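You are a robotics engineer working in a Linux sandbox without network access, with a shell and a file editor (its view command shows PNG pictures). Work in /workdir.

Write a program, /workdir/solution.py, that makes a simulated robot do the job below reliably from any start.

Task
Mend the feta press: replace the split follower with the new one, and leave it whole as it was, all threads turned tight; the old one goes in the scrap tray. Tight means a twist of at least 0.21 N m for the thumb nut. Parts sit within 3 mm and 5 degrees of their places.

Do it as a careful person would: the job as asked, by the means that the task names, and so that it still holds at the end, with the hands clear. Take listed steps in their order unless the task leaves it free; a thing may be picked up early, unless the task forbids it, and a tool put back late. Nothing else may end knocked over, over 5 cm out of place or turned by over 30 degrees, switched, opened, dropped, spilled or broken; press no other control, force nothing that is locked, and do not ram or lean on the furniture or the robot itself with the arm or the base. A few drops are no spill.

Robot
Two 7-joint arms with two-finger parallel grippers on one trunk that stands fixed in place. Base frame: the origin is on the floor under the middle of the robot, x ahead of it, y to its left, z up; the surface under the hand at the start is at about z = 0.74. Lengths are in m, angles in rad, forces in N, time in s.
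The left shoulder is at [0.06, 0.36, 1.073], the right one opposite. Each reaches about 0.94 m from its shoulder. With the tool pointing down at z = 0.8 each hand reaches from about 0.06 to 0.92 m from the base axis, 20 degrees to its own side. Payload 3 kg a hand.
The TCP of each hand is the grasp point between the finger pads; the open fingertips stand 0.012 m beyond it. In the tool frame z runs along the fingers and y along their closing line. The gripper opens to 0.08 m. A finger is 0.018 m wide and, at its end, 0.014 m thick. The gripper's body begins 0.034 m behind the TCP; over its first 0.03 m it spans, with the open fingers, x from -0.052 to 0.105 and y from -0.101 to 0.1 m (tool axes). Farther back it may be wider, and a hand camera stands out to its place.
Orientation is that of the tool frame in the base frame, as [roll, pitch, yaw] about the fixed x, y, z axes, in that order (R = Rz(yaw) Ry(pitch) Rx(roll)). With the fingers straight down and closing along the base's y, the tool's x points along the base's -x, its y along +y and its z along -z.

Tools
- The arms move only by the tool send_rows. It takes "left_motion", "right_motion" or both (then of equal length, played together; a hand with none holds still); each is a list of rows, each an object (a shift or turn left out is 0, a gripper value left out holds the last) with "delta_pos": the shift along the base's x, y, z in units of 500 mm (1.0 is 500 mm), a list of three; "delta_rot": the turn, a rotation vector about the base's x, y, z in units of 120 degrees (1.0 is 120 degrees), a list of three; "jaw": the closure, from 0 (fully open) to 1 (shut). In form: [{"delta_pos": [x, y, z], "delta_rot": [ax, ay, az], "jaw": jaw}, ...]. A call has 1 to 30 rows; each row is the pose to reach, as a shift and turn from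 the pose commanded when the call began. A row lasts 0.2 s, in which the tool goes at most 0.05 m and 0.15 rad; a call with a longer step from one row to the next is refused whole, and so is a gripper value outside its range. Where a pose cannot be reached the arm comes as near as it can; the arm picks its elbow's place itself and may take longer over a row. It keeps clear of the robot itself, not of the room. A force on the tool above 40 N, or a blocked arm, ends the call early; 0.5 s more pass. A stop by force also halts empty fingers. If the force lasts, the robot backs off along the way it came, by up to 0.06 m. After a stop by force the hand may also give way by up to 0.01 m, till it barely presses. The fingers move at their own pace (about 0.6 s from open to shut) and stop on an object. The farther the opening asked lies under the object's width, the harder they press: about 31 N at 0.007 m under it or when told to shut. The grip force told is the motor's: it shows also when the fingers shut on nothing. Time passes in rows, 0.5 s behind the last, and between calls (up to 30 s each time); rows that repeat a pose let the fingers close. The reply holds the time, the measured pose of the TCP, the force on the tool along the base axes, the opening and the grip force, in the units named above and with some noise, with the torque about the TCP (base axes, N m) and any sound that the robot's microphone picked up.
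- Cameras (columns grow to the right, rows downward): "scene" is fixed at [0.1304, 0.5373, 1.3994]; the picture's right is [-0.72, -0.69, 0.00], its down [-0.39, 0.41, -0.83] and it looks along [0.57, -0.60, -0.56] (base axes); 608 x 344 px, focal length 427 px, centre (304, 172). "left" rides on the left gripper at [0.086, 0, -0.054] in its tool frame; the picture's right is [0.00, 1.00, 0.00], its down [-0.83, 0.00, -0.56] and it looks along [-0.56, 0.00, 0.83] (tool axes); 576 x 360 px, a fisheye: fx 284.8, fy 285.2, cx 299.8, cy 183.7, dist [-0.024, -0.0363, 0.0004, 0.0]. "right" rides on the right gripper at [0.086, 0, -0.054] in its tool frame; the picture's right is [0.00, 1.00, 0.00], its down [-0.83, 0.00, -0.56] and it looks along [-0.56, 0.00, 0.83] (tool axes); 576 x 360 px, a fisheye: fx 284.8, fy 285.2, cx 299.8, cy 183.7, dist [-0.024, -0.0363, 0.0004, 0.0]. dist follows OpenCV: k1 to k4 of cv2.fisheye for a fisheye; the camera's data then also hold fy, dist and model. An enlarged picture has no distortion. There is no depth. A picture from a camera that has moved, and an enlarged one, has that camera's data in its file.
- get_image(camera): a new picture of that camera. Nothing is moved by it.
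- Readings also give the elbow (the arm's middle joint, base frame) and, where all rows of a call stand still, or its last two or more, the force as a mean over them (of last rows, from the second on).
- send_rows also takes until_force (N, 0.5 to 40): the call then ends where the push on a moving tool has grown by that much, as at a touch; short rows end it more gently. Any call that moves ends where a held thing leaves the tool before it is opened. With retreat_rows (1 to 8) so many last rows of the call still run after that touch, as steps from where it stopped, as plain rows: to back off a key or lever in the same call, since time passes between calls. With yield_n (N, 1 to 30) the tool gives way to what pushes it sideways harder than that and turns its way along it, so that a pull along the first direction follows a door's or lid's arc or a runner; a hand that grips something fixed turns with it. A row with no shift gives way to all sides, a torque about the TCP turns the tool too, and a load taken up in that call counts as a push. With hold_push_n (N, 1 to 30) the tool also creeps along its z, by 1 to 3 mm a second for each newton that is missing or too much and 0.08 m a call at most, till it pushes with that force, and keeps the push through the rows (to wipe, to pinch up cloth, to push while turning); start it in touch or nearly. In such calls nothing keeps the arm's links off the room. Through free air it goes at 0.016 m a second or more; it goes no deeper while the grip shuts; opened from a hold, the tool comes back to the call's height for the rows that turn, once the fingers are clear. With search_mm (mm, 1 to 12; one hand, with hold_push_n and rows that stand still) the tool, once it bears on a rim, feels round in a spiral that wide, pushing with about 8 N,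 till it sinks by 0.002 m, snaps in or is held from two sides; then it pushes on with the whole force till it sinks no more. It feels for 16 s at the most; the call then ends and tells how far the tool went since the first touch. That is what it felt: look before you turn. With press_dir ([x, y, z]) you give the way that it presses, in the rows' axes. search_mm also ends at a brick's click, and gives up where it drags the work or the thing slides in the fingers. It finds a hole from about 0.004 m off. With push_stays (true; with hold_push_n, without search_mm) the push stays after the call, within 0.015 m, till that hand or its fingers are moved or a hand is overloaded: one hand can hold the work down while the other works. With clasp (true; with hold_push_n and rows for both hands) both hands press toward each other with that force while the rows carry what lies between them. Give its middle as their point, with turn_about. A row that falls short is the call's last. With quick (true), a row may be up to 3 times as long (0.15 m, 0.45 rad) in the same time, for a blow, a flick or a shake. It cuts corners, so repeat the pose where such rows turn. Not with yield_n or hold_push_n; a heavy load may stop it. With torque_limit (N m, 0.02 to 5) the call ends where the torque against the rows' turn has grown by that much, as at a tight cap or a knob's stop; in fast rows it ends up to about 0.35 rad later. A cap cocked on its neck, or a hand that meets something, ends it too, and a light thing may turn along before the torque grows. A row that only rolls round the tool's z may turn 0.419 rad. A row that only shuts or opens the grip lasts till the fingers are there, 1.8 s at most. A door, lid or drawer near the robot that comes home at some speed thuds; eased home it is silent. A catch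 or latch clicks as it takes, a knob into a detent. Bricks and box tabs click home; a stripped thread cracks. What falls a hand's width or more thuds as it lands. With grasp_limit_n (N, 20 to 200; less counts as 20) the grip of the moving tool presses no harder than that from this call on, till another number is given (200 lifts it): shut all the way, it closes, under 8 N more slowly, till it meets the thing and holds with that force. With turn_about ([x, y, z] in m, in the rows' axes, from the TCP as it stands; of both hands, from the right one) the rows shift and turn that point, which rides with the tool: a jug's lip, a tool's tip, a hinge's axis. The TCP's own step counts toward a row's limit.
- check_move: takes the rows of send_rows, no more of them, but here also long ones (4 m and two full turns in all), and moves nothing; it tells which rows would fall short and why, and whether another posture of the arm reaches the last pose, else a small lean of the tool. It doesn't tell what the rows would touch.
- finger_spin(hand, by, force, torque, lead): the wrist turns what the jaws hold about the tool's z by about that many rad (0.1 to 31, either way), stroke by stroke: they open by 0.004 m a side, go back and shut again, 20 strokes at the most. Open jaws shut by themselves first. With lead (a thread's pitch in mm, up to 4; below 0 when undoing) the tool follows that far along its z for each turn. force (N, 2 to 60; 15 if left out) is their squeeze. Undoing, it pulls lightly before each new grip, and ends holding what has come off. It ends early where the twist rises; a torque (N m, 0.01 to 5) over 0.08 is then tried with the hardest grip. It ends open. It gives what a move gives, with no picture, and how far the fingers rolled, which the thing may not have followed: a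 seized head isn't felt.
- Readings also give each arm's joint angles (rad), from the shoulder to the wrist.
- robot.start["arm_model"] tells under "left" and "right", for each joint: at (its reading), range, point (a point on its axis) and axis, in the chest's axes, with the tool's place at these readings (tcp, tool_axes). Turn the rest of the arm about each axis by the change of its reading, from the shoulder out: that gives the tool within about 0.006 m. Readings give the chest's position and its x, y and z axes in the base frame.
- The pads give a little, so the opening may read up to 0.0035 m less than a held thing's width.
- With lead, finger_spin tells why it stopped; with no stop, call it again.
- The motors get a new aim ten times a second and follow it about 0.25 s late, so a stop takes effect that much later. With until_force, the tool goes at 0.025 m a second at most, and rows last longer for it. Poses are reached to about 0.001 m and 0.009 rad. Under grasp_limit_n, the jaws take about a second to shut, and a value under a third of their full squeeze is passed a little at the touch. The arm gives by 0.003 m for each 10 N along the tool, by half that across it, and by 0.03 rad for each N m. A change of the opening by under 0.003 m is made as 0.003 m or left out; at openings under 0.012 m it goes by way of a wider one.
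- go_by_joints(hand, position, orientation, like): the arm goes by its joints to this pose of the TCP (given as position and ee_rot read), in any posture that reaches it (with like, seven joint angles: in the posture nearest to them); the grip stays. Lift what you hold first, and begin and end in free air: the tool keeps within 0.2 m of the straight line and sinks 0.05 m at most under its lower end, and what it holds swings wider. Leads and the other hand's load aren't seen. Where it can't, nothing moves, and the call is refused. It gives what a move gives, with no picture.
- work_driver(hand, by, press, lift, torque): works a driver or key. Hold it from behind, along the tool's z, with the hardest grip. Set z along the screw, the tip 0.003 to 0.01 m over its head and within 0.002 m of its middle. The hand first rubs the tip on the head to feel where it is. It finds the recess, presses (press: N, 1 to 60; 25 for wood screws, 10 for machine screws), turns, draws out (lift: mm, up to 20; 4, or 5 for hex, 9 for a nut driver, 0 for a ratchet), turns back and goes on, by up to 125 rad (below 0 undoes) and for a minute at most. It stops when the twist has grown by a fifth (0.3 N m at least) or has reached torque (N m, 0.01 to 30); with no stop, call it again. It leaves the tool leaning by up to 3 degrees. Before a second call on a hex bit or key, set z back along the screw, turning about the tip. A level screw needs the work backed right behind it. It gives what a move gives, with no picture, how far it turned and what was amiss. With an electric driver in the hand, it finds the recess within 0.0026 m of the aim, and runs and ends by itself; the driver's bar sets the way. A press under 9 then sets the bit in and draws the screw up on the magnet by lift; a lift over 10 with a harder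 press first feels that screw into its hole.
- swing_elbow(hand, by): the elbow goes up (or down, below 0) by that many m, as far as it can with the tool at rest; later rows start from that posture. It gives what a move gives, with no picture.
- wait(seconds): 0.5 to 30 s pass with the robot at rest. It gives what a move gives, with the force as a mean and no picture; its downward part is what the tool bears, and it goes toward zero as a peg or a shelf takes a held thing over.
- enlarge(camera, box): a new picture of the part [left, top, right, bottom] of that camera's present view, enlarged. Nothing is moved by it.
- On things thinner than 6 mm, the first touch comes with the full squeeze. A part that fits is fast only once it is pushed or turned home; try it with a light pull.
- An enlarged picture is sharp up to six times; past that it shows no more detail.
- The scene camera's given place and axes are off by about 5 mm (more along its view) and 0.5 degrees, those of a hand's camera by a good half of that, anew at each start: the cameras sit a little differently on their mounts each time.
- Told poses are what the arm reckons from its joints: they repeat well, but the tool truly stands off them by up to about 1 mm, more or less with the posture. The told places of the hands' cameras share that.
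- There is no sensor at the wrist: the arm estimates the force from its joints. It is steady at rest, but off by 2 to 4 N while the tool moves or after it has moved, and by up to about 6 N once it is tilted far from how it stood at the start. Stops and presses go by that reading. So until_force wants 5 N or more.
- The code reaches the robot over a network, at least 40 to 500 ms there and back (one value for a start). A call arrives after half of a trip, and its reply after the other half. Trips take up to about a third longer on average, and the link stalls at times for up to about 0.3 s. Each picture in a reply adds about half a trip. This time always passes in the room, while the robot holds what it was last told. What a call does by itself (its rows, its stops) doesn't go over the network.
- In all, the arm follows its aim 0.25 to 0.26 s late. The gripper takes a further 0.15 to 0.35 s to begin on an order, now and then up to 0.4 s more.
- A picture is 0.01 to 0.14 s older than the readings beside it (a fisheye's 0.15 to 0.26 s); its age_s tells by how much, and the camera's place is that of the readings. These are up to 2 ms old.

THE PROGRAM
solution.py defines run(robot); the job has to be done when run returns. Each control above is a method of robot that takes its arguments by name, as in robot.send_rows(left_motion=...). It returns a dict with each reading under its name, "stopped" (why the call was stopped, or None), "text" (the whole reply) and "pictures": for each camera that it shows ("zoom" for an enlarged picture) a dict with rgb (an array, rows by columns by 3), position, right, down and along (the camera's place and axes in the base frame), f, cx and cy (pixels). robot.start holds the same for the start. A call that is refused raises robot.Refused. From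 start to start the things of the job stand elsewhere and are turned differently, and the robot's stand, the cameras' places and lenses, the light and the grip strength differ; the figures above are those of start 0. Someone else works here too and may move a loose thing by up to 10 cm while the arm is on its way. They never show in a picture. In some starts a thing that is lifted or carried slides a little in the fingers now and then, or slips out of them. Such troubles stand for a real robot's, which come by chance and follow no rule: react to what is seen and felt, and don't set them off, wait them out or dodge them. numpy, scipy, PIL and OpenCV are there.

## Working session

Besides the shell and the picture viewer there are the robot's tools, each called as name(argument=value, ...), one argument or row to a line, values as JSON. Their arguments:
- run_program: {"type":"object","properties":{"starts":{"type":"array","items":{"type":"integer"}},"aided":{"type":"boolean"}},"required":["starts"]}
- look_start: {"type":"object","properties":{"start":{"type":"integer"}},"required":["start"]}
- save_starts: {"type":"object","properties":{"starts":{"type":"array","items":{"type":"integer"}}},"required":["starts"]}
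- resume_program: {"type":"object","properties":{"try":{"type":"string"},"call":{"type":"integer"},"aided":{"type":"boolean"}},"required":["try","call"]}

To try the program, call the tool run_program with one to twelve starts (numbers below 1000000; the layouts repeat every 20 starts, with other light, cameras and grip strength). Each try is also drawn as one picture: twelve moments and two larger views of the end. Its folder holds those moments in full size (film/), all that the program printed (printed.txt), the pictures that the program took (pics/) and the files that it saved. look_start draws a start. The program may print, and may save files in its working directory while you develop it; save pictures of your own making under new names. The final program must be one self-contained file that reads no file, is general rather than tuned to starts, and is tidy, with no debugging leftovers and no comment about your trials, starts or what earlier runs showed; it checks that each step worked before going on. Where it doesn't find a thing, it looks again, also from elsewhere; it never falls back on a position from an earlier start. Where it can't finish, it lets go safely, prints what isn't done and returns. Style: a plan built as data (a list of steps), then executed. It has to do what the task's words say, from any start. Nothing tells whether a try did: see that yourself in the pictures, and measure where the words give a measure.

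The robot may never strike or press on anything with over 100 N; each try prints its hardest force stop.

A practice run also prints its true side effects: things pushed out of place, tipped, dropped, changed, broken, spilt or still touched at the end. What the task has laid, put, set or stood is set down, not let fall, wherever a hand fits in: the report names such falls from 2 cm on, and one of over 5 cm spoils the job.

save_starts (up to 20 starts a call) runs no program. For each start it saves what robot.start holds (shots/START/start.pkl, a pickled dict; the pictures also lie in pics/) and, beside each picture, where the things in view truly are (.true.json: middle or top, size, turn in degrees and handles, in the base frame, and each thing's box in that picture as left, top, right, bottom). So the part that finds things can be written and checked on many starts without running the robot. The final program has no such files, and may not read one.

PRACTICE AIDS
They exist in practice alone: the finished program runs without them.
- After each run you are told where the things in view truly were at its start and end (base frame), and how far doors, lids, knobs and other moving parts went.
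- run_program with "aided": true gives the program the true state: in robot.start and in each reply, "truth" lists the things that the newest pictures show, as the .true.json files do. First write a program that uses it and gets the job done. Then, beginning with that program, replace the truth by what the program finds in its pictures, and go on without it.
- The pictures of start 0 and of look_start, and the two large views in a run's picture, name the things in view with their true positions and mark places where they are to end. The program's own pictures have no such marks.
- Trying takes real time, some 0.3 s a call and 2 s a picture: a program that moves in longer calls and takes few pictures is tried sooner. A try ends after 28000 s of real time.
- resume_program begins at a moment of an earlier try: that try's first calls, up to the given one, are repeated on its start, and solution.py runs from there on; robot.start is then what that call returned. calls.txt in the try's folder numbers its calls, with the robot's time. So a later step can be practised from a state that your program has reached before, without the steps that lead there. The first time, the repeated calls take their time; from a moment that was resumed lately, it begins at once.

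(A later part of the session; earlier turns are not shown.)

```bash
cd /workdir; sed -n 1,345p src/g_job.py
```

```text
# ---------------------------------------------------------------- the work

PITCH = 1.25 * MM
STROKE = 5 * np.pi / 4
NUT_OPENING = NUT.width + 12 * MM
TIGHT = 0.21
TOUCH = 6
HOOP_PLAY = 1.1 * MM
SHOVE = 0.05
YAWS = np.arange(-3.6, 1.75, 0.1)
LEANS = (-0.45, -0.2, 0.0, 0.25, 0.5, 0.65, 0.8, 0.95, 1.1)
BAR_HOLDS = MM * np.array([0, -15, 15, -30, 30, -45, 45, -60, 60, -80, 80])
FALLEN_HOLDS = MM * np.array([0, -5, 5])
SETTING_LEANS = (-0.45, 0.8)
CALIBRATION_VIEWS = [(2.1, 0.025, 0), (0.7, 0.025, 0), (-0.7, 0.025, 0), (-2.1, 0.025, 0),
                     (-1.0, 0.08, 0.04), (1.0, 0.14, -0.04)]
LOOKOUTS = [(0, 0, 0), (0, 0, -1.6), (0, 0, 0.9), (0, 0, -3.0), (0, 1, 0), (0, -1, 0), (-1, 0, -1.6), (-1, 1, -1.6),
            (-1, -1, -1.6), (1, 0, 0), (1, 1, 0), (1, -1, 0), (0, 2, 0), (0, -2, 0), (-2, 0, -2.4)]
PROBES = [(0, 0), (-1, 0), (1, 0), (0, 1), (0, -1), (0, 0), (-2, 0), (2, 0),
          (1.4, 1.4), (-1.4, -1.4), (1.4, -1.4), (-1.4, 1.4)]


class Job:
    def __init__(self, robot):
        self.scene = Scene()
        self.arms = {hand: Arm(robot, hand) for hand in SIDES}
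        self.arm = self.arms["left"]
        self.blocked_places, self.failed_poses = [], []

    # -------- getting about

    def cruise(self, arm):
        """The least height of the TCP at which the hand and its load pass over everything."""
        return self.scene.top + 0.02 + max(FINGERTIP, arm.held.kind.grip if arm.held else 0)

    def climb(self, arm, height=None):
        """Go up to cruising height, or to this one, by the way on which the hand has come."""
        way, height = self.scene.way_out(arm.aim), height or self.cruise(arm)
        if way is not UP and arm.aim.p[2] < self.scene.top - 0.1:
            arm.go(arm.aim.shifted(0.04 * way), step=0.01)
        stopped = arm.aim.p[2] < height - MM and arm.go(Pose(at_height(arm.aim.p, height), arm.aim.R))
        if stopped and arm.aim.p[2] < self.scene.top:
            raise Trouble(f"the {arm.hand} hand was stopped on its way up: {stopped}")

    def travel(self, arm, target, opening=None):
        """Go up, across and down to the target."""
        turning = np.linalg.norm(rotvec(target.R @ arm.aim.R.T)) > 0.1
        if turning or gap(arm.aim.p, target.p) > 0.015:
            self.climb(arm)
            if target.p[2] < self.cruise(arm) - MM:
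                arm.move(Pose(at_height(target.p, self.cruise(arm)), target.R), opening)
                opening = None
        arm.move(target, opening)

    def rest(self, arm):
        home = Pose(np.array([0.42, arm.side * 0.46, 1.05]), down())
        if arm.strained:
            self.climb(arm, home.p[2])
            arm.unwind(home)
        elif gap(arm.aim.p, home.p) > 0.01:
            self.travel(arm, home)

    def use(self, arm):
        """Make room for this arm."""
        for other in self.arms.values():
            if other is not arm:
                self.rest(other)
        self.arm = arm
        return arm

    def nearest(self, *points):
        return min(self.arms.values(), key=lambda arm: max(arm.stretch(point) for point in points))

    # -------- choosing how to hold the hand

    @staticmethod
    def wide(thing):
        """The opening at which the fingers go round the thing; where it has fallen there may be little room."""
        width = BAR.height if thing.kind is BAR and thing.pose.tilt > ON_ITS_SIDE else thing.kind.width
        return width + (0.012 if thing.fell and thing.kind is not FOLLOWER else 0.02)

    def room(self, thing, tool, shut=False):
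        """How far the hand, shut or open for this thing, stays from all others on its way to this pose."""
        points, way = tool(hand_points(0.0 if shut else self.wide(thing))), self.scene.way_out(tool)
        if way is UP:
            return self.scene.clearance(points, thing)
        *run_in, start = [points + share * thing.kind.standoff * way for share in (0, 0.5, 1)]
        return min(self.scene.clearance(np.vstack(run_in), thing, False), self.scene.clearance(start, thing))

    def merit(self, arm, thing, tool, shut=False):
        """How well the hand works at this pose: with room round it, its wrist in reach and not wound up."""
        room, yaw = self.room(thing, tool, shut), arm.side * heading(tool)
        wound = 1.05 + 0.7 * (tool.R[2, 0] > 0.2) < yaw < 2.6
        strain = arm.overreach(tool) + wound + (tool(hand_points(0))[:, 2].min() < TABLE)
        failures = sum(gap(tool.p, failed.p) < 0.02 and tool.p[2] < failed.p[2] + 5 * MM
                       and np.trace(tool.R @ failed.R.T) > 1 + 2 * np.cos(0.3) for failed in self.failed_poses)
        return (50 * min(room, 0.002) + 10 * min(room, 0.005) + min(room, 0.02)
                - 0.003 * abs(yaw) - 10 * strain - 0.1 * failures)

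    def grip_pose(self, thing, yaw, lean=0.0, ledge=0.0, along=0.0):
        """The tool's pose, near this yaw, for holding the thing with the fingertips over the ground and a ledge on it.

        Long things are taken across. along: how far from the thing's middle it is taken.
        """
        lengthwise = turn(yaw)[:, 0] if thing.kind.small else thing.pose.R[:, 1 if thing.kind is BAR else 2]
        if np.hypot(*lengthwise[:2]) > TOPPLED:
            yaw += wrap(np.arctan2(lengthwise[1], lengthwise[0]) - yaw, np.pi)
        point = thing.pose(thing.kind.hold(down(yaw).T @ thing.pose.R)[0] * UP) + along * lengthwise
        lowest = self.scene.floor(point, thing) + ledge + skimming(lean)
        return Pose(at_height(point, max(point[2], lowest)), down(yaw, lean))

    def best_grip(self, arm, thing):
        """The attitude to take the thing at: low, midway, square and along its axis, as far as there is room."""
        def merit(attitude):
            tool = self.grip_pose(thing, *attitude)
            _, across, inward = np.arccos(np.clip(-thing.pose.R[:, 2] @ tool.R, -1, 1))
            askew = inward + abs(np.sin(2 * across)) * (thing.pose.tilt > TOPPLED)
            return self.merit(arm, thing, tool) - 0.1 * askew - np.abs(attitude) @ [0, 0.01, 15, 1]

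        yaws = np.unique([round(heading(self.grip_pose(thing, arm.side * yaw)), 4) for yaw in YAWS])
        leans, ledges = ([0.0], [0.0]) if thing.seated else (LEANS, [0.0, BOARD.height])
        holds = BAR_HOLDS if thing.kind is BAR and not thing.seated else FALLEN_HOLDS if thing.fell else [0.0]
        return max(grid(yaws, leans, ledges, holds), key=merit)

    @staticmethod
    def carrying(arm, place, yaw):
        """The tool's pose, near this yaw, that stands the held thing at the place, as upright as the hand can."""
        kind, rotation = arm.held.kind, down(yaw)
        x, y, z = arm.grip.R[:, 2] if abs(arm.grip.R[1, 2]) < 0.7 else -arm.grip.R[:, 0]
        if z > 0 or np.hypot(x, y) > (0.005 if kind is BAR else 0.025):
            lean = np.clip(np.arctan2(x, -z), *SETTING_LEANS)
            rotation = rotation @ spin([-np.clip(y, -0.15, 0.15), 0, 0]) @ spin([0, lean, 0])
        if kind is BAR:
            rotation = turn(wrap(place.yaw - Pose(place.p, rotation @ arm.grip.R).yaw, np.pi)) @ rotation
        return Pose(place.p + kind.shape.depth(rotation @ arm.grip.R) * UP - rotation @ arm.grip.p, rotation)

    def best_yaw(self, arm, place):
        """The yaw at which to put the held thing at the place."""
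        tools = [self.carrying(arm, place, yaw) for yaw in arm.side * YAWS]
        return heading(max(tools, key=lambda tool: self.merit(arm, arm.held, tool)))

    # -------- finding things

    def find(self, arm, thing):
        """Look for a thing that isn't where it was thought to be, from one place after another."""
        scene = self.scene
        if thing.seated:
            self.find(arm, scene.base)
            if scene.gauge(arm, thing, reach=0.025) or thing.name not in scene.parts:
                return
        behind = -0.03 if arm.held and arm.held.kind is FOLLOWER else 0.06
        last, reach = thing.pose, 0.18 if thing.tumbled else 0.13
        for ahead, aside, wound in LOOKOUTS:
            centre, yaw = last.p + 0.16 * np.array([ahead, aside, 0]), arm.side * wound
            lookout = arm.within_reach(at_height(centre - turn(yaw)[:, 0] * behind, self.cruise(arm) + 0.06))
            self.travel(arm, Pose(lookout, down(yaw)), None if arm.held else FULL_OPENING)
            if scene.seek(arm, thing, centre, reach, last.yaw) and (not thing.astray or self.verify(arm, thing)):
                thing.seated = False
                return
            thing.pose = last
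        thing.astray, thing.doubts = True, []
        raise Trouble(f"the {thing.name} was not found")

    def verify(self, arm, thing):
        """Is the fallen thing at the same place when it is seen from nearer by?"""
        middle = thing.middle
        self.hover(arm, at_height(middle, self.scene.top), [-0.03, 0, 0.04], arm.yaw)
        return self.scene.identify(arm, thing, thing.pose) and gap(middle, thing.middle) < 0.01

    def stays(self, arm, thing):
        """Look at the thing: is it still where the hand is making for?"""
        before = thing.pose.p
        if not self.scene.gauge(arm, thing):
            if thing.astray:
                thing.doubts.append(thing.middle)
                self.failed_poses.append(Pose(thing.middle + 0.02 * UP, arm.aim.R))
            self.find(arm, thing)
            return False
        return gap(before, thing.pose.p) < 4 * MM

    def hover(self, arm, point, offset, yaw):
        """Go to where the point lies at this offset in the tool's frame, as nearly as the arm reaches."""
        self.travel(arm, Pose(arm.within_reach(point - down(yaw) @ offset), down(yaw)))

    def sight(self, arm, thing, offset, yaw):
        """Measure a thing with its top at this offset from the tool, until it keeps its place."""
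        for _ in range(5):
            self.hover(arm, thing.pose(thing.kind.height * UP), offset, yaw)
            if self.stays(arm, thing):
                return thing.pose.p
        raise Trouble(f"the {thing.name} could not be measured")

    # -------- taking and setting down

    def creep(self, arm, target, opening):
        """Come down to the target from cruising height, feeling the way; returns why the hand stopped short."""
        self.climb(arm)
        return (arm.go(Pose(at_height(target.p, self.cruise(arm)), target.R), opening)
                or arm.go(target, step=0.005, until_force=10))

    def approach(self, arm, thing):
        """Bring the open fingers round the thing, following it if it has been moved."""
        for count in range(6):
            if arm.stretch(thing.pose.p) > REACH + 0.02:
                raise Trouble(f"the {thing.name} is out of the {arm.hand} hand's reach")
            attitude = self.best_grip(arm, thing)
            tool = self.grip_pose(thing, *attitude)
            room, failures = self.room(thing, tool), sum(gap(tool.p, other.p) < 0.02 for other in self.failed_poses)
            if thing.fell and (room < 0 or failures > 1) and count % 3 < 2 and self.shove(arm, thing):
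                continue
            over, stopped = tool.shifted(thing.kind.standoff * self.scene.way_out(tool)), None
            if thing.astray or room < 3 * MM:
                stopped = self.creep(arm, over, self.wide(thing))
            else:
                self.travel(arm, over, self.wide(thing))
            if not stopped and not self.stays(arm, thing):
                continue
            if stopped or arm.go(self.grip_pose(thing, *attitude), step=0.005, until_force=8):
                self.failed_poses.append(tool)
            elif self.stays(arm, thing):
                return arm.settle(self.grip_pose(thing, *attitude), 0.6 * MM)
            self.climb(arm)
        raise Trouble(f"the fingers did not get round the {thing.name}")

    def pushes(self, arm, thing):
        """The ways to push the thing over free ground with the shut fingertips: merit, starting pose and shift."""
        scene, middle = self.scene, thing.middle
        floor, body = scene.floor(middle, thing), thing.pose(thing.kind.shape.points)
        lengthwise = at_height((scene.base if thing.kind.small else thing).pose.R[:, 1], 0)
        for angle in np.arange(0, 2 * np.pi, np.pi / (8 if thing.kind.small else 2)):
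            way = turn(angle) @ lengthwise
            ahead = [scene.clearance(body[body[:, 2] > floor + 3 * MM] + share * SHOVE * way, thing, False)
                     for share in (0.3, 0.6, 1.0)]
            for yaw, lean in grid(arm.side * YAWS[::2], LEANS[:-2]) if min(ahead) > -2 * MM else ():
                start = Pose(at_height(middle, floor + skimming(lean)), down(yaw, lean))
                hand = start(hand_points(0.0))
                front = (hand[hand[:, 2] < body[:, 2].max() + 2 * MM] @ way).max()
                start = start.shifted(((body @ way).min() - front - 3 * MM) * way)
                if scene.way_out(start) @ way < 0.1:
                    merits = [self.merit(arm, thing, start.shifted(share * SHOVE * way), True) for share in (0, 0.5, 1)]
                    yield min(merits) + 2 * min(ahead[-1], 0.02), start, SHOVE * way

    def shove(self, arm, thing):
        """Push a fallen thing that the fingers cannot get round toward open ground; returns whether there was a way."""
        merit, start, shift = max(self.pushes(arm, thing), key=lambda push: push[0], default=(0, None, None))
        if merit < 0.05 or thing.kind is FOLLOWER:
            return False
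        self.failed_poses.append(start)
        over = start.shifted(thing.kind.standoff * self.scene.way_out(start))
        if not (self.creep(arm, over, 0.0) or arm.go(start, step=0.005, until_force=8)):
            arm.go(start.shifted(shift), step=3 * MM, until_force=8)
            arm.go(arm.aim.shifted(-0.1 * shift))
        self.find(arm, thing)
        return True

    def grasp(self, arm, thing):
        """Shut the fingers on the thing; returns its pose in the tool, centred and squared by the pads."""
        arm.fingers(0, grasp_limit_n=200)
        grip = arm.tool.inverse() * thing.pose
        height, width = thing.kind.hold(grip.R)
        if abs(arm.opening - width) > (14 if thing.astray and thing.kind.small else 4) * MM or arm.opening < 0.012:
            self.failed_poses += [arm.aim] * thing.astray
            raise Trouble(f"the fingers missed the {thing.name}")
        axis = grip.R[:, 2]
        squared = axis * ([0, 1, 0] if abs(axis[1]) > 0.7 else [1, 0, 1] if abs(axis[1]) > 0.03 else 1)
        rotation = Rotation.align_vectors(squared, axis)[0].as_matrix() @ grip.R
        return Pose(grip(height * UP) * [1, 0, 1] - height * rotation[:, 2], rotation)

    def pick(self, arm, thing):
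        """Take the thing and lift it clear."""
        fitted = gap(thing.pose.p, self.scene.landing_of(thing).p) < 0.01
        if fitted and thing.kind is NUT:
            arm.grip = self.unscrew(arm, thing)
        else:
            self.approach(arm, thing)
            arm.grip = self.grasp(arm, thing)
        arm.held = thing
        thing.seated, thing.astray, thing.fell, thing.doubts = False, False, False, []
        if fitted:
            arm.rise(max(0.0, self.entry(thing) + 0.008 - (arm.tool * arm.grip).p[2]), step=0.006)
        arm.move(arm.aim.shifted(0.015 * self.scene.way_out(arm.aim)), step=0.01)
        self.check_hold(arm)

    def check_hold(self, arm):
        if not self.scene.gauge_held(arm):
            arm.pause()
            raise Trouble(f"the {arm.held.name} is not in the hand as it should be")

    @staticmethod
    def lower(arm, target, step=2 * MM, force=TOUCH, beyond=3 * MM):
        """Lower the held thing until it bears; returns how far above the target that was."""
        arm.go(target.shifted(-beyond * UP), step=step, until_force=force)
        return arm.tool.p[2] - target.p[2]

    def release(self, arm):
        thing, arm.held = arm.held, None
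        thing.pose, thing.astray = arm.tool * arm.grip, True
        arm.fingers(self.wide(thing) - 4 * MM)
        arm.rise(thing.kind.standoff, step=0.02)

    @staticmethod
    def topple(arm, bar):
        """Push over the bar that stands on its narrow side, with one of the open fingers near its upper edge."""
        arm.move(Pose(bar.middle + (8 * MM + FINGERTIP) * UP, arm.aim.R), 0.05, step=0.01)
        arm.go(arm.aim.shifted(0.04 * arm.aim.R[:, 1]), step=3 * MM, until_force=10)

    def set_down(self, arm, place):
        """Stand the held thing at the place; the place counts as blocked until the thing has got there."""
        thing, yaw = arm.held, self.best_yaw(arm, place)
        self.blocked_places.append(place.p)
        self.travel(arm, self.carrying(arm, place, yaw).shifted(0.03 * UP))
        self.scene.gauge_held(arm)
        target = self.carrying(arm, place, yaw)
        arm.go(target.shifted(8 * MM * UP), step=0.005, until_force=8)
        if not any(self.lower(arm, target) < 5 * MM for _ in range(2)):
            raise Trouble(f"something is in the way under the {thing.name}")
        self.blocked_places.pop()
        self.release(arm)
        if thing.kind is BAR and thing.pose.tilt > ON_ITS_SIDE:
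            self.topple(arm, thing)
        if thing.pose.tilt > TOPPLED or not self.scene.gauge(arm, thing):
            raise Trouble(f"the {thing.name} is not yet seen to stand upright")
        thing.astray = False

    def berth(self, arm):
        """A free place for the held thing on the table in front of the board."""
        thing, board = arm.held, self.scene.board.pose
        front = BOARD.shape.solids[0].half[0] + 0.04 + np.min(thing.kind.shape.solids[0].half)
        wish = np.clip(board.inverse()(self.scene.base.pose.p)[1] + thing.berth, -0.3, 0.34)
        outline = thing.kind.shape.outline(Pose(np.zeros(3)), -UP)[0]
        for nearer, aside in sorted(grid(np.arange(0, 0.11, 0.02), np.arange(-0.3, 0.31, 0.02)), key=np.linalg.norm):
            place = board * Pose(np.array([-front - nearer, wish + aside, 0.0]))
            if (arm.stretch(place.p) < REACH - 0.02 and all(gap(place.p, p) > 0.05 for p in self.blocked_places)
                    and self.scene.clearance(place(outline), thing) > 0.03):
                tool = self.carrying(arm, place, self.best_yaw(arm, place))
                if self.room(thing, tool) > 0.012 and not arm.overreach(tool):
                    return place
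        raise Trouble(f"there is no free place for the {thing.name}")

    def fetch(self, thing, goal):
        """Get the thing squarely into a hand that reaches the goal, by way of the table if need be."""
        for _ in range(3):
            arm = self.nearest(thing.pose.p, goal)
```

```bash
cd /workdir; sed -n 345,660p src/g_job.py; cat src/h_plan.py
```

```text
            arm = self.nearest(thing.pose.p, goal)
            if max(arm.stretch(thing.pose.p), arm.stretch(goal)) > REACH:
                arm, thing.berth = self.nearest(thing.pose.p), 0.0
            self.pick(self.use(arm), thing)
            if arm.stretch(goal) <= REACH and arm.grip.tilt > np.pi - 0.15 and abs(arm.grip.p[0]) < 0.012:
                return arm
            self.set_down(arm, self.berth(arm))
        raise Trouble(f"the {thing.name} cannot be brought to its place")

    # -------- fitting parts

    def entry(self, thing):
        """The height at which the part's foot meets the hoop or the studs."""
        return self.scene.base.pose.p[2] + (self.scene.hoop.seat[2] + HOOP.height if thing.kind is FOLLOWER
                                            else BASE.height)

    def measure_base(self, arm, offsets, yaw):
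        """Fix the press's pose by its two studs, each seen at its offset from the tool."""
        scene = self.scene
        left, right = [self.sight(arm, stud, offset, yaw) for stud, offset in zip(scene.studs.values(), offsets)]
        if abs(gap(left, right) - 2 * STUD_SPAN * MM) > 2.5 * MM:
            raise Trouble("the press was moved between the looks at its studs")
        scene.put(scene.base, Pose(at_height((left + right) / 2, scene.base.pose.p[2]),
                                   turn(np.arctan2(right[0] - left[0], left[1] - right[1]))))

    def measure_seat(self, arm, thing, yaw):
        """Where the held part has to go, from a look at the hoop or the studs beside it."""
        scene, above = self.scene, self.cruise(arm) - self.entry(thing)
        if thing.kind is FOLLOWER:
            return Pose(self.sight(arm, scene.hoop, [0.05, 0, above], yaw))
        if thing.kind is BAR:
            self.measure_base(arm, [[0.03, np.sign(down(yaw)[0, 1]) * 0.045, above]] * 2, yaw)
            return scene.seat_of(thing)
        stud = min(scene.studs.values(), key=lambda stud: gap(stud.seat, thing.seat))
        tip = self.sight(arm, stud, [0, 0, thing.kind.grip + 0.022], yaw)
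        return Pose(at_height(tip, scene.landing_of(thing).p[2]))

    def insert(self, arm, seat, yaw):
        """Lower the held part into its seat; where it lands on the rim, try a little to the side."""
        thing = arm.held
        depth = self.entry(thing) - seat.p[2]
        for probe in PROBES:
            self.check_hold(arm)
            target = self.carrying(arm, seat.shifted(turn(yaw) @ [*probe, 0] * 1.2 * MM), yaw)
            over = target.shifted((depth + 3 * MM) * UP)
            if gap(arm.aim.p, over.p) > 5 * MM:
                arm.move(Pose(at_height(over.p, arm.aim.p[2]), over.R))
            arm.settle(over)
            arm.go(target.shifted(max(0, depth - 8 * MM) * UP), step=MM, until_force=TOUCH)
            left = arm.tool.p[2] - target.p[2]
            for force in (TOUCH, 10):
                if 2 * MM < left < depth - 2.5 * MM:
                    left = self.lower(arm, target, 3 * MM, force, 0.0 if thing.kind is SPACER else 3 * MM)
            if left <= 2 * MM:
                return
            arm.move(Pose(at_height(arm.aim.p, over.p[2]), arm.aim.R), step=0.006)
        raise Trouble(f"the {thing.name} does not go into its place")

    def misses(self, arm, follower, facing):
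        """How far the follower and the hoop stand off the base's middle, seen from its front (1) or back (-1)."""
        scene = self.scene
        offsets = [[0.03, facing * side * STUD_SPAN * MM, 0.08] for side in SIDES.values()]
        self.measure_base(arm, offsets, scene.base.pose.yaw + np.pi * (facing < 0))
        if not scene.gauge(arm, follower):
            follower.seated, follower.astray = False, True
            raise Trouble(f"the {follower.name} is not seen in the hoop")
        return [at_height(part.pose.p - scene.base.pose.p, 0) for part in (follower, scene.hoop)]

    def nudge(self, arm, follower, miss, hoop_miss):
        """Slide the follower back by its miss, by way of the point at which it draws the hoop back by the hoop's."""
        self.approach(arm, follower)
        middle, grip = follower.pose.p - miss, self.grasp(arm, follower)
        centred = arm.tool.shifted(at_height(middle - (arm.tool * grip).p, 0))
        arm.go(centred, step=2 * MM, until_force=10)
        arm.settle(centred.shifted(-HOOP_PLAY * hoop_miss / max(MM, np.linalg.norm(hoop_miss))))
        arm.settle(centred)
        arm.fingers(self.wide(follower))
        arm.rise(0.04, step=0.02)

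    # -------- turning nuts

    def ring(self, arm, nut, wound):
        """Stand the open fingers round the nut, the wrist wound so far from its middle; returns the nut's rise.

        Small misses are left alone, since the loose press would follow every correction.
        """
        for _ in range(4):
            if gap(arm.tool.p, nut.pose.p) > 5 * MM or arm.tool.p[2] > nut.pose.p[2] + 0.025:
                self.approach(arm, nut)
            if arm.roll(arm.middle_yaw + wound - arm.yaw, opening=NUT_OPENING):
                raise Trouble(f"the hand was stopped while going round the {nut.name}")
            if self.stays(arm, nut):
                miss = nut.pose(NUT.grip * UP) - arm.tool.p
                if np.linalg.norm(miss) > 2.2 * MM:
                    arm.move(arm.aim.shifted(0.7 * miss))
                return nut.pose.p[2] - self.scene.seat_of(nut).p[2]
        raise Trouble(f"the {nut.name} does not keep its place")

    @staticmethod
    def stroke(arm, by, opening=None, **options):
        """Turn the nut, following the thread."""
        return arm.roll(by, by * PITCH / (2 * np.pi), opening, **options)

    @staticmethod
    def unclasp(arm):
        """Open the fingers round the nut, and shift the hand the way that the nut drew it."""
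        drawn = arm.read("force")
        arm.fingers(NUT_OPENING)
        pull = at_height(drawn - arm.read("force"), 0)
        if np.linalg.norm(pull) > 3:
            arm.move(arm.aim.shifted(np.clip(pull, -8, 8) * 0.25 * MM))

    def unscrew(self, arm, nut):
        """Turn the nut past the end of its thread, till a light pull finds it free; returns its pose in the tool."""
        spare = 0
        for _ in range(20):
            wound = -STROKE / 2 if spare > 0 else np.clip(-arm.middle_yaw, -1.0, 1.0)
            spare = 2 if self.ring(arm, nut, wound) < THREAD_LENGTH - 0.8 * MM else spare - 1
            grip = self.grasp(arm, nut)
            if spare < 0:
                gripped, slack = arm.aim, arm.steady("force")
                arm.rise(4 * MM, step=2 * MM)
                if slack - arm.steady("force") < 5:
                    return grip
                arm.move(gripped)
                spare = 1
            self.stroke(arm, STROKE / 2 - wound)
            self.unclasp(arm)
        raise Trouble(f"the {nut.name} does not come off its thread")

    def wring(self, arm):
        """Turn the nut on in small steps, till it bears twice the tight twist or its corners part the fingers.

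        Much more twist would turn the loose press along. Returns the twist that the nut bore at the end.
        """
        slack = arm.steady("wrist_torque")
        arm.fingers(0, grasp_limit_n=200)
        narrowest, twists = arm.opening, [0.0]
        for count in range(40):
            self.stroke(arm, -0.08 if twists[-1] < 1.5 * TIGHT else -0.04)
            twists.append(arm.read("wrist_torque")[2] - slack)
            narrowest = min(narrowest, arm.opening)
            if count and (np.mean(twists[-2:]) > 2 * TIGHT or arm.opening > narrowest + 0.45 * MM):
                break
        self.unclasp(arm)
        return np.mean(twists[-2:]) + (slack - arm.steady("wrist_torque")) / 2

    # -------- the steps of the plan

    def survey(self):
        scene = self.scene
        for spread, height in ((0.2, 1.1), (0.16, 1.2), (0.3, 1.05)):
            for arm in self.arms.values():
                self.travel(arm, Pose(np.array([0.45, arm.side * spread, height]), down()), FULL_OPENING)
            for arm in self.arms.values():
                if scene.board.pose is None:
                    scene.seek(arm, scene.board, np.array([0.62, 0, TABLE]), (0.14, 0.26), spread=0.25)
            if scene.board.pose is None:
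                continue
            wanted = [(scene.base, "left right", (0.1, 0.25)), (scene.tray, "left right", (0.13, 0.35)),
                      (scene.parts["new follower"], "right left", (0.15, 0.35))]
            for thing, hands, reach in wanted:
                for hand in hands.split():
                    if thing.pose is None:
                        scene.seek(self.arms[hand], thing, scene.board.pose.p, reach, scene.board.pose.yaw)
            if all(thing.pose is not None for thing, _, _ in wanted):
                return
        raise Trouble("the board, the press, the tray and the new follower were not all found")

    def calibrate(self, hand):
        """Find how the hand's camera sits on its mount, from views all round the nearer nut."""
        arm, nut = self.use(self.arms[hand]), self.scene.parts[f"{hand} nut"]
        self.sight(arm, nut, [0, 0, 0.04], 0.0)
        middle, crown = arm.middle_yaw, NUT.height * UP
        views, crowns = [], []
        for wound, height, aside in CALIBRATION_VIEWS:
            rotation = down(middle + wound)
            arm.move(Pose(nut.pose.p + crown - rotation @ [0, aside, height], rotation))
            seen = self.scene.measure(arm, nut, [Pose(nut.pose.p)], [0.01, 0.01, 0.01, 0, 0, 0], 0.015)
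            if seen:
                views.append(seen[0])
                crowns.append(seen[1].pose.p + crown)
        if len(views) < len(CALIBRATION_VIEWS) - 1:
            raise Trouble(f"the {nut.name} was not seen from all sides")
        nut.pose = Pose(arm.calibrate(views, crowns, self.scene.seat_of(nut).p[2] + NUT.height) - crown)
        self.scene.gauge(arm, self.scene.base)

    def take_off(self, name):
        thing = self.scene.parts[name]
        if thing.seated:
            arm = self.use(self.nearest(thing.pose.p))
            self.pick(arm, thing)
            self.set_down(arm, self.berth(arm))

    def scrap(self, name):
        thing, tray = self.scene.parts[name], self.scene.tray
        arm = self.fetch(thing, tray.pose.p)
        self.sight(arm, tray, [0.04, 0, self.cruise(arm) - tray.pose.p[2] - TRAY.height], 0.0)
        self.set_down(arm, Pose(at_height(tray.pose.p, self.scene.floor(tray.pose.p, thing))))
        if not self.scene.gauge(arm, tray) or gap(tray.pose.p, thing.pose.p) > 0.022:
            raise Trouble(f"the {name} is not in the tray")

    def put_on(self, name):
        scene, thing = self.scene, self.scene.parts[name]
        if thing.seated:
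            return
        arm = self.fetch(thing, scene.seat_of(thing).p)
        yaw = self.best_yaw(arm, scene.seat_of(thing))
        self.insert(arm, self.measure_seat(arm, thing, yaw), yaw)
        self.release(arm)
        if not self.confirm_seat(arm, thing, thing.pose):
            raise Trouble(f"the {name} does not sit in its place")

    def confirm_seat(self, arm, thing, guess):
        """Look whether the part sits in its place on the press, and note it."""
        thing.seated = True
        thing.seated = self.scene.gauge(arm, thing, guess) and self.scene.sits(thing)
        thing.astray = not thing.seated
        return thing.seated

    def centre(self, name):
        """See that the follower and the loose hoop stand midway between the studs, or bring them there.

        They are seen from two opposite sides, so that what is left of the camera's error cancels.
        """
        follower = self.scene.parts[name]
        self.put_on(name)
        arm = self.use(self.nearest(follower.pose.p))
        for allowed in (1.1, 1.3, 1.6, 2.0, 2.5):
            misses = np.mean([self.misses(arm, follower, facing) for facing in (-1, 1)], 0)
            if np.linalg.norm(misses, axis=1).max() < allowed * MM:
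                return
            self.nudge(arm, follower, *misses)
        raise Trouble(f"the {name} does not stay in the middle of the base")

    def run_down(self, name, short):
        """Screw the nut on until it stands so far short of its seat, by its height and by the way it has come."""
        nut = self.scene.parts[name]
        self.put_on(name)
        arm = self.use(self.nearest(nut.pose.p))
        for count in range(16):
            rise = self.ring(arm, nut, STROKE / 2)
            nut.summit = max(nut.summit, rise)
            if count == 5 and nut.summit - rise < 1.5 * MM:
                nut.seated = False
                break
            to_go = rise - (nut.summit - THREAD_LENGTH) / 2
            by = (to_go - short) / PITCH * 2 * np.pi
            stopped = by > 0 and self.stroke(arm, -min(by, STROKE), 0, grasp_limit_n=30, torque_limit=0.5)
            self.unclasp(arm)
            if by < STROKE or (stopped and to_go < 2.5 * MM):
                return arm.rise(0.04)
        raise Trouble(f"the {name} does not run down its thread")

    def tighten(self, name):
        """Wring the nut until it has twice borne well over the twist that counts as tight."""
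        nut = self.scene.parts[name]
        arm, firm = self.use(self.nearest(nut.pose.p)), 0
        for count in range(12):
            self.ring(arm, nut, STROKE / 2 - 0.3 * (count % 3))
            firm += self.wring(arm) > 1.5 * TIGHT
            if firm == 2:
                return arm.rise(0.04)
        raise Trouble(f"the {name} does not get tight")

    def withdraw(self):
        for arm in self.arms.values():
            self.rest(arm)

    # -------- when a step fails

    def recover(self):
        """Get the working hand clear and empty, and stand up whatever has fallen."""
        arm = self.arm
        arm.pause()
        if not arm.held:
            if arm.read("grip_force") > 2:
                arm.fingers(max(arm.opening + 6 * MM, NUT_OPENING))
            self.climb(arm)
        if arm.strained:
            self.rest(arm)
        if arm.held:
            self.set_down(arm, self.berth(arm))
        for thing in self.scene.parts.values():
            if thing.astray:
                self.retrieve(thing)

    def retrieve(self, thing):
        """Find a part that is astray and set it aside, turning it toward upright as far as the hand can lean.

        It is left alone only if it proves to sit in its place and was set down there.
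        """
        scene, last = self.scene, thing.pose
        arm, landing = self.use(self.nearest(last.p)), scene.landing_of(thing)
        if gap(last.p, landing.p) < 0.1:
            self.hover(arm, at_height(landing.p, scene.top), [0, 0, 0.04], 0.0)
            if self.confirm_seat(arm, thing, landing) and not thing.fell:
                return
            if thing.pose is last:
                scene.snagged(arm, thing)
        if thing.pose is last:
            self.find(arm, thing)
            arm = self.use(self.nearest(thing.pose.p))
        self.pick(arm, thing)
        self.set_down(arm, self.berth(arm))

    def give_up(self):
        """Lower whatever the hand still holds until it bears, let go, and take the hands away."""
        arm = self.arm
        if arm.held:
            arm.go(Pose(at_height(arm.aim.p, TABLE), arm.aim.R), step=0.005, until_force=8)
            self.release(arm)
        self.withdraw()


# ---------------------------------------------------------------- the plan

ATTEMPTS = 4
RECOVERIES = 8
PLAN = [
    ("find the press, the tray and the new follower", Job.survey),
    ("check the right hand's camera", Job.calibrate, "right"),
    ("check the left hand's camera", Job.calibrate, "left"),
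    ("unscrew the left thumb nut", Job.take_off, "left nut"),
    ("unscrew the right thumb nut", Job.take_off, "right nut"),
    ("take off the right spacer", Job.take_off, "right spacer"),
    ("take off the left spacer", Job.take_off, "left spacer"),
    ("take off the crossbar", Job.take_off, "crossbar"),
    ("put the split follower in the scrap tray", Job.scrap, "split follower"),
    ("put the new follower in the hoop", Job.put_on, "new follower"),
    ("centre the follower and the hoop on the base", Job.centre, "new follower"),
    ("put the crossbar back", Job.put_on, "crossbar"),
    ("put the left spacer back", Job.put_on, "left spacer"),
    ("put the right spacer back", Job.put_on, "right spacer"),
    ("screw on the right thumb nut", Job.run_down, "right nut", 0.0),
    ("screw on the left thumb nut", Job.run_down, "left nut", 1.2 * MM),
    ("tighten the left thumb nut", Job.tighten, "left nut"),
    ("tighten the right thumb nut", Job.tighten, "right nut"),
    ("take the hands away", Job.withdraw),
]


def attempt(robot, action, *arguments):
    """Try one action; says what went wrong, if anything did."""
    try:
        action(*arguments)
        return True
    except (Trouble, robot.Refused) as trouble:
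        print(f"Trouble: {trouble}")
        return False


def carry_out(robot, job, action, arguments):
    """Do one step of the plan, tidying up and trying again where it fails."""
    for _ in range(ATTEMPTS):
        if attempt(robot, action, job, *arguments):
            return True
        if not any(attempt(robot, job.recover) for _ in range(RECOVERIES)):
            break
    return False


def run(robot):
    job = Job(robot)
    for index, (_, action, *arguments) in enumerate(PLAN):
        if not carry_out(robot, job, action, arguments):
            attempt(robot, job.give_up)
            print("Not done: " + "; ".join(step[0] for step in PLAN[index:]) + ".")
            return
    print("The press has its new follower and is tight again; the split one is in the scrap tray.")
```

```bash
cd /workdir; cat src/f_scene.py src/c_models.py
```

```text
# ---------------------------------------------------------------- what is known of the things

TABLE = 0.74
SIDES = {"left": 1, "right": -1}
PLATE = 20 * MM
THREAD_LENGTH = 7 * MM
TOPPLED = 0.3
ON_ITS_SIDE = 1.0
ROUND_FIT = 0.28
FLAT = [0.02, 0.02, 0, 0, 0, 0.2]
FREE = [0.01, 0.01, 0.004, 0.04, 0.04, 0.1]
FALLEN = [0.02, 0.02, 0.001, 0.04, 0.04, 0.3]
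TUMBLED = [0.02, 0.02, 0.02, 0.3, 0.3, 0.3]
SNAGGED = [0.01, 0.01, 0.004, 0.2, 0.2, 0.1]
IN_HAND = [0.006, 0.002, 0.006, 0.01, 0.1, 0.02]


@dataclass(eq=False)
class Thing:
    """One thing of the job.

    seat: its place on the press's base. berth: how far to the press's left it is set aside.
    astray: it may lie anywhere and any way up. fell: it has slipped from the hand and not been taken up again.
    warmth: its colour when it was last measured. doubts: places where it seemed to lie, but not from close by.
    summit: for a nut, how high over its seat it was seen before it was screwed down.
    """
    name: str
    kind: Kind
    seat: np.ndarray = None
    seated: bool = False
    berth: float = 0.0
    pose: Pose = None
    astray: bool = False
    fell: bool = False
    warmth: float = None
    doubts: list = field(default_factory=list)
    summit: float = 0.0

    @property
    def middle(self):
        return self.pose(self.kind.height / 2 * UP)

    @property
    def tumbled(self):
        """It is large enough to lie propped on other things, at any height and tilt."""
        return self.astray and not self.kind.small


class Scene:
    def __init__(self):
        def part(name, kind, y, z, **more):
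            return Thing(name, kind, np.array([0.0, y, z]) * MM, **{"seated": True, **more})

        self.board, self.base, self.tray = Thing("board", BOARD), Thing("press", BASE), Thing("scrap tray", TRAY)
        self.hoop = part("hoop", HOOP, 0, 20)
        self.studs = {name: part(f"{name} stud", STUD, side * STUD_SPAN, 158) for name, side in SIDES.items()}
        parts = [part("split follower", FOLLOWER, 0, 20, berth=0.3),
                 part("new follower", FOLLOWER, 0, 20, berth=-0.3, seated=False),
                 part("crossbar", BAR, 0, 110)]
        for name, side in SIDES.items():
            parts += [part(f"{name} spacer", SPACER, side * STUD_SPAN, 126, berth=side * 0.16),
                      part(f"{name} nut", NUT, side * STUD_SPAN, 146, berth=side * 0.24)]
        self.parts = {thing.name: thing for thing in parts}
        self.bar = self.parts["crossbar"]

    @property
    def assembled(self):
        return [thing for thing in (self.hoop, *self.parts.values()) if thing.seated]

    @property
    def top(self):
        """The height that a hand or its load must clear to pass over the press."""
        return TABLE + BOARD.height + BASE.height + NUT.height

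    def seat_of(self, thing):
        return self.base.pose * Pose(thing.seat)

    def landing_of(self, thing):
        """Where the part comes to rest on the press: a follower in the hoop, a nut at the top of its thread."""
        if thing.kind is FOLLOWER:
            return self.hoop.pose
        return self.seat_of(thing).shifted(THREAD_LENGTH * (thing.kind is NUT) * UP)

    def sits(self, thing):
        """Does the part stand straight in its place on the press?"""
        miss = thing.pose.p - self.landing_of(thing).p
        return np.hypot(*miss[:2]) < 6 * MM and miss[2] < 2.5 * MM and thing.pose.tilt < 0.12

    def put(self, thing, pose):
        """Note where a thing is; the press and what sits on it go together."""
        if thing.seated and thing.kind in (STUD, NUT, SPACER) and gap(pose.p, self.seat_of(thing).p) > 3 * MM:
            self.put(self.base, self.base.pose.shifted(at_height(pose.p - self.seat_of(thing).p, 0)))
        if thing is self.base:
            pose = Pose(pose.p, turn(wrap(pose.yaw, np.pi)))
            for part in (*self.assembled, *self.studs.values()):
                height = pose(part.seat)[2] if part.pose is None else part.pose.p[2]
                part.pose = Pose(at_height(pose(part.seat), height), pose.R)
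        thing.pose = pose

    def shape_of(self, thing):
        if thing is not self.base:
            return thing.kind.shape
        solids = [solid for part in self.assembled for solid in part.kind.shape.solids_at(part.seat)]
        return replace(BASE.shape, solids=BASE.shape.solids + solids)

    def others(self, thing):
        """Everything of known place that stands above the board, but for this thing."""
        own = [thing, *(self.assembled if thing is self.base else ())]
        return [other for other in (self.base, self.hoop, self.tray, *self.parts.values())
                if other.pose is not None and other not in own]

    def screens(self, arm, thing):
        if arm.held:
            arm.held.pose = arm.tool * arm.grip
        return [(hand_shape(arm.opening), arm.tool)] + [
            (other.kind.shape, other.pose) for other in self.others(thing) if other is not self.tray]

    def clearance(self, points, thing, from_above=True):
        obstacles = [(BACKDROP, self.board.pose)] + [(t.kind.shape, t.pose) for t in (self.board, *self.others(thing))]
        return min(solid.clearance(own, from_above)
                   for shape, pose in obstacles for own in [pose.inverse()(points)] for solid in shape.solids)

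    def way_out(self, tool):
        """The way in which the hand comes and leaves: upright, or along its fingers where the crossbar overhangs."""
        return -tool.R[:, 2] if self.bar.seated and tool.tilt < np.pi - 0.18 else UP

    def possible(self, thing, pose):
        """Could the thing lie so? It cannot reach into the table or another thing, nor lie flat in the hoop."""
        if thing.kind.small:
            return all(np.linalg.norm(pose(thing.kind.height / 2 * UP) - other.middle) > 0.015
                       for other in self.others(thing) if other.kind.small)
        points = pose(thing.kind.shape.points)
        hollow = [self.tray] + [self.hoop] * (thing.kind is FOLLOWER and pose.tilt < ON_ITS_SIDE)
        return points[:, 2].min() > TABLE - 0.012 and not any(
            solid.swallows(other.pose.inverse()(points), 6 * MM)
            for other in self.others(thing) if other not in hollow for solid in other.kind.shape.solids)

    def could_be(self, thing, view, fit):
        """Is this match good enough, in outline, colour and place, to be the thing lying somewhere unknown?"""
        return (fit.all_round > ROUND_FIT and self.possible(thing, fit.pose)
                and sum(gap(fit.pose(thing.kind.height / 2 * UP), place) < 0.02 for place in thing.doubts) < 2
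                and (thing.warmth is None or abs(view.warmth(thing.kind.shape, fit.pose) - thing.warmth) < 0.11))

    def floor(self, point, thing):
        """The height of what lies beneath this point of a loose thing."""
        grounds = [(self.bar, BAR.height), (self.base, PLATE), (self.tray, 4 * MM)] * (thing.seat is not None)
        for ground, thickness in (*grounds, (self.board, BOARD.height)):
            if ground.pose is not None and ground is not thing:
                own = ground.pose.inverse()(point[None])
                if ground.kind.shape.solids[0].outside(own)[0] < 4 * MM and own[0, 2] > thickness - 5 * MM:
                    return ground.pose.p[2] + thickness
        return TABLE

    def grounded(self, thing, pose, eye):
        """The pose slid along the line of sight until the thing stands on something."""
        middle, lowest = pose(thing.kind.height / 2 * UP), pose.p[2] - thing.kind.shape.depth(pose.R)
        return pose.shifted((middle - eye) * (self.floor(middle, thing) - lowest) / (middle - eye)[2])

    def perches(self, thing):
        """Places on the press where a fallen thing may lie: the middle of each, and how far it reaches."""
        levels = [(PLATE, (0.09, 0.12))] + [(self.bar.seat[2] + BAR.height, (0.06, 0.09))] * self.bar.seated
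        levels += [(PLATE + HOOP.height, 0.06), (BASE.height, 0.03)] * thing.tumbled
        return [(self.base.pose(level * UP), span) for level, span in levels if thing.astray]

    def seek(self, arm, thing, centre, reach, yaw=0.0, spread=np.pi):
        """Search a wide picture round the centre, and check the likely places in an enlarged one."""
        view, kind = arm.look(), thing.kind
        shape, screens = self.shape_of(thing), self.screens(arm, thing)
        size = max(np.max(solid.half) for solid in shape.solids)
        spread = min(spread, kind.period / 2)
        yaws = yaw + np.linspace(-spread, spread, 2 * int(np.ceil(spread * size / (2.5 * kind.grain))) + 1)
        rotations = [turn(angle) for angle in yaws] + kind.attitudes() * thing.astray
        grounds = [(at_height(centre, TABLE + BOARD.height / 2), reach)] + self.perches(thing)
        poses = [pose for ground, span in grounds
                 for pose in view.search(shape, [kind.resting(ground, rotation) for rotation in rotations], span,
                                         kind.grain, screens, keep=6 + 30 * thing.astray)]
        if thing.tumbled:
            fits = [view.refine(shape, pose, TUMBLED, 2 * kind.grain, screens) for pose in poses]
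        else:
            fits = [view.refine(shape, self.grounded(thing, pose, view.eye), FLAT, 1.5 * kind.grain, screens)
                    for pose in poses]
        tried = [other.pose.p for other in self.others(thing) if other.kind is kind]
        for fit in sorted(fits, key=Fit.score, reverse=True):
            likely = (self.could_be(thing, view, fit) if thing.astray
                      else fit.support > kind.support and self.possible(thing, fit.pose))
            if likely and all(gap(fit.pose.p, point) > 0.02 for point in tried):
                tried.append(fit.pose.p)
                if (self.identify if thing.astray else self.gauge)(arm, thing, fit.pose):
                    return True
        return False

    def measure(self, arm, thing, guesses, freedom, reach, axes=np.eye(3), plane=(0, 1)):
        """Fit the thing in an enlarged picture, within reach of the guesses. Returns view and fit, or None."""
        shape, screens = self.shape_of(thing), self.screens(arm, thing)
        view = arm.look_closely(shape.outline(guesses[0], arm.tool(arm.camera.p), coarse=2.5)[0], reach + 2 * MM)
        if view is None:
            return None
        grain = min(0.7 * shape.step, 2 * MM)
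        likely = view.search(shape, guesses, reach, grain, screens, axes[list(plane)], keep=2 + len(guesses) // 2)
        fits = [view.refine(shape, pose, freedom, 2 * grain, screens, axes) for pose in likely]
        fit = max(fits, key=Fit.score, default=None)
        return (view, fit) if fit and fit.support > thing.kind.support else None

    def gauge(self, arm, thing, guess=None, reach=0.012):
        """Measure a standing thing near where it is thought to be, and note its pose."""
        guess, in_hoop = guess or thing.pose, thing.seated and thing.kind is FOLLOWER
        if in_hoop:
            if not self.gauge(arm, self.hoop, reach=0.025):
                return False
            guess = self.hoop.pose
        level = guess.R if guess.tilt > (0.06 if thing.tumbled else TOPPLED) else turn(guess.yaw)
        sways = [0.04 * UP] * (thing.kind.period > 0) + [np.array([0.07, 0, 0])] * (thing.kind is BAR)
        guesses = [Pose(guess.p, level @ spin(sway)) for sway in (0 * UP, *sways, *(-sway for sway in sways))]
        loose = thing.name in self.parts and not in_hoop
        seen = self.measure(arm, thing, guesses, FREE if loose else FLAT, reach)
        if seen is None:
            return False
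        self.put(thing, seen[1].pose)
        if loose and not thing.astray:
            thing.warmth = seen[0].warmth(thing.kind.shape, thing.pose)
        return True

    def identify(self, arm, thing, guess):
        """Measure a fallen thing, whichever way up it may lie, and note its pose."""
        kind, middle = thing.kind, guess(thing.kind.height / 2 * UP)
        ground = at_height(middle, self.floor(middle, thing))
        guesses = [kind.resting(ground, rotation) for rotation in (turn(guess.yaw), *kind.attitudes())]
        seen = self.measure(arm, thing, *((guesses, FALLEN) if kind.small else ([guess], TUMBLED)), 0.015)
        if not (seen and seen[1].sure and self.could_be(thing, *seen)):
            return False
        self.put(thing, seen[1].pose)
        if kind is SPACER and thing.pose.tilt > TOPPLED:
            flipped = thing.pose * Pose(kind.height * UP, spin([np.pi, 0, 0]))
            thing.pose = max(thing.pose, flipped, key=lambda pose: self.clearance(pose([kind.height * UP]), thing))
        return True

    def snagged(self, arm, thing):
        """Look whether a fallen part hangs cocked on the tips of the studs, and note its pose."""
        tips = self.base.pose(at_height(thing.seat, BASE.height))
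        sways = grid([-0.4, 0, 0.4] if thing.kind.small else [-0.12, 0, 0.12], [-0.6, -0.3, 0, 0.3, 0.6], [0])
        guesses = [Pose(tips - 3 * MM * UP, self.base.pose.R @ spin(sway)) for sway in sways]
        seen = thing.kind is not FOLLOWER and self.measure(arm, thing, guesses, SNAGGED, 0.012)
        if not (seen and seen[1].sure and self.could_be(thing, *seen)):
            return False
        self.put(thing, seen[1].pose)
        return True

    def gauge_held(self, arm):
        """Measure how the held thing sits between the fingers."""
        tool = arm.tool
        for leans, reach in (([0], 0.004), ([0, -0.1, 0.1, -0.2, 0.2, -0.35, 0.35], 0.015)):
            guesses = [tool * Pose(np.zeros(3), spin([0, lean, 0])) * arm.grip for lean in leans]
            seen = self.measure(arm, arm.held, guesses, IN_HAND, reach, tool.R.T, (0, 2))
            if seen:
                arm.held.pose, arm.grip = seen[1].pose, tool.inverse() * seen[1].pose
                arm.held.warmth = arm.held.warmth or seen[0].warmth(arm.held.kind.shape, seen[1].pose)
                return True
        return False

@dataclass(eq=False)
class Kind:
    """A sort of thing.

    period: the turn after which it looks the same, 0 if it is round. grip: the TCP's height over its foot.
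    tips: the angles from upright at which it may come to rest after a fall.
    support: the least share of its outline that must lie on edges; lower for things of little contrast.
    """
    shape: Shape
    height: float
    period: float = 0.0
    width: float = 0.0
    grip: float = 0.0
    tips: tuple = ()
    support: float = 0.5

    @property
    def grain(self):
        """The step of a search for it in a wide picture."""
        return 1.4 * self.shape.step

    @property
    def standoff(self):
        """How far from its grip the hand stands clear of it."""
        return self.height - self.grip + 0.04

    @property
    def small(self):
        """A picture tells how far off a large thing is; a small one is taken to lie on the ground."""
        return self.shape.step < 2 * MM

    def hold(self, rotation):
        """Where along its axis it is held and how wide it is there, when it is turned so in the tool's frame."""
        across = abs(rotation[1, 2])
        return self.height / 2 if across > 0.4 else self.grip, self.height if across > 0.7 else self.width

    def resting(self, point, rotation):
        """Its pose when it rests, turned so, with its middle over this point of the ground."""
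        return Pose(point - at_height(rotation[:, 2] * self.height / 2, -self.shape.depth(rotation)), rotation)

    def attitudes(self):
        """The ways in which it may lie other than upright."""
        yaws = np.linspace(0, self.period or 2 * np.pi, 16 if self.small else 24, endpoint=False)
        return [turn(yaw) @ spin([0, tip, 0]) for tip in self.tips for yaw in (yaws if tip < np.pi else [0.0])]


STUD_SPAN = 75
NUT = Kind(Shape([cylinder(15.9, 6.3, 15), cylinder(9, 0, 6.3), cylinder(14.6, 15, 15.9, drawn=False)],
                 [(0, 0, 16, 4.33), (0, 0, 16, 14.9), (0, 0, 0, 4.33)]),
           16 * MM, width=31 * MM, grip=14 * MM, tips=(0.95, np.pi / 2, np.pi))
SPACER = Kind(Shape([cylinder(11, 0.6, 19.6)], [(0, 0, 20, 4.6), (0, 0, 0, 4.6)]),
              20 * MM, width=22 * MM, grip=16 * MM, tips=(np.pi / 2,))
BAR = Kind(Shape([box(31.6, 196, 0, 16)], [(0, STUD_SPAN, 16, 5), (0, -STUD_SPAN, 16, 5)], 3 * MM),
           16 * MM, np.pi, width=32 * MM, grip=17 * MM, tips=(np.pi / 2,))
FOLLOWER = Kind(Shape([cylinder(43.5, 1.5, 28.6), cylinder(14.8, 28.6, 88.8)], step=3 * MM),
                90 * MM, width=30 * MM, grip=78 * MM, tips=(0.6, np.pi / 2, 2.05), support=0.4)
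HOOP = Kind(Shape([cylinder(47.9, 8, 60, wall=3.3)], [(0, 0, 60, 44.6)]), 60 * MM)
STUD = Kind(Shape([cylinder(4, -10, -1.5), cylinder(2.9, -1.5, -0.1, drawn=False)], [(0, 0, 0, 2.95)], 0.8 * MM), 0.0)
BASE = Kind(Shape([box(130, 200, 0, 20), cylinder(3.8, 26, 157, y=STUD_SPAN), cylinder(3.8, 26, 157, y=-STUD_SPAN)],
                  step=4 * MM), 158 * MM, np.pi)
TRAY = Kind(Shape([box(138, 138, 1, 23.5, wall=5)], step=4 * MM), 25 * MM, np.pi / 2, support=0.44)
BOARD = Kind(Shape([box(260, 700, 0, 9), box(244, 684, 8.5, 9.1)], step=7 * MM), 9 * MM, np.pi)
# The room behind the board that the hands leave to the slanting leaflet, in the board's frame.
BACKDROP = Shape([replace(box(200, 560, 0, top), centre=np.array([front + 100, 0]) * MM)
                  for front, top in ((160, 50), (195, 100), (230, 150), (265, 265))])
```

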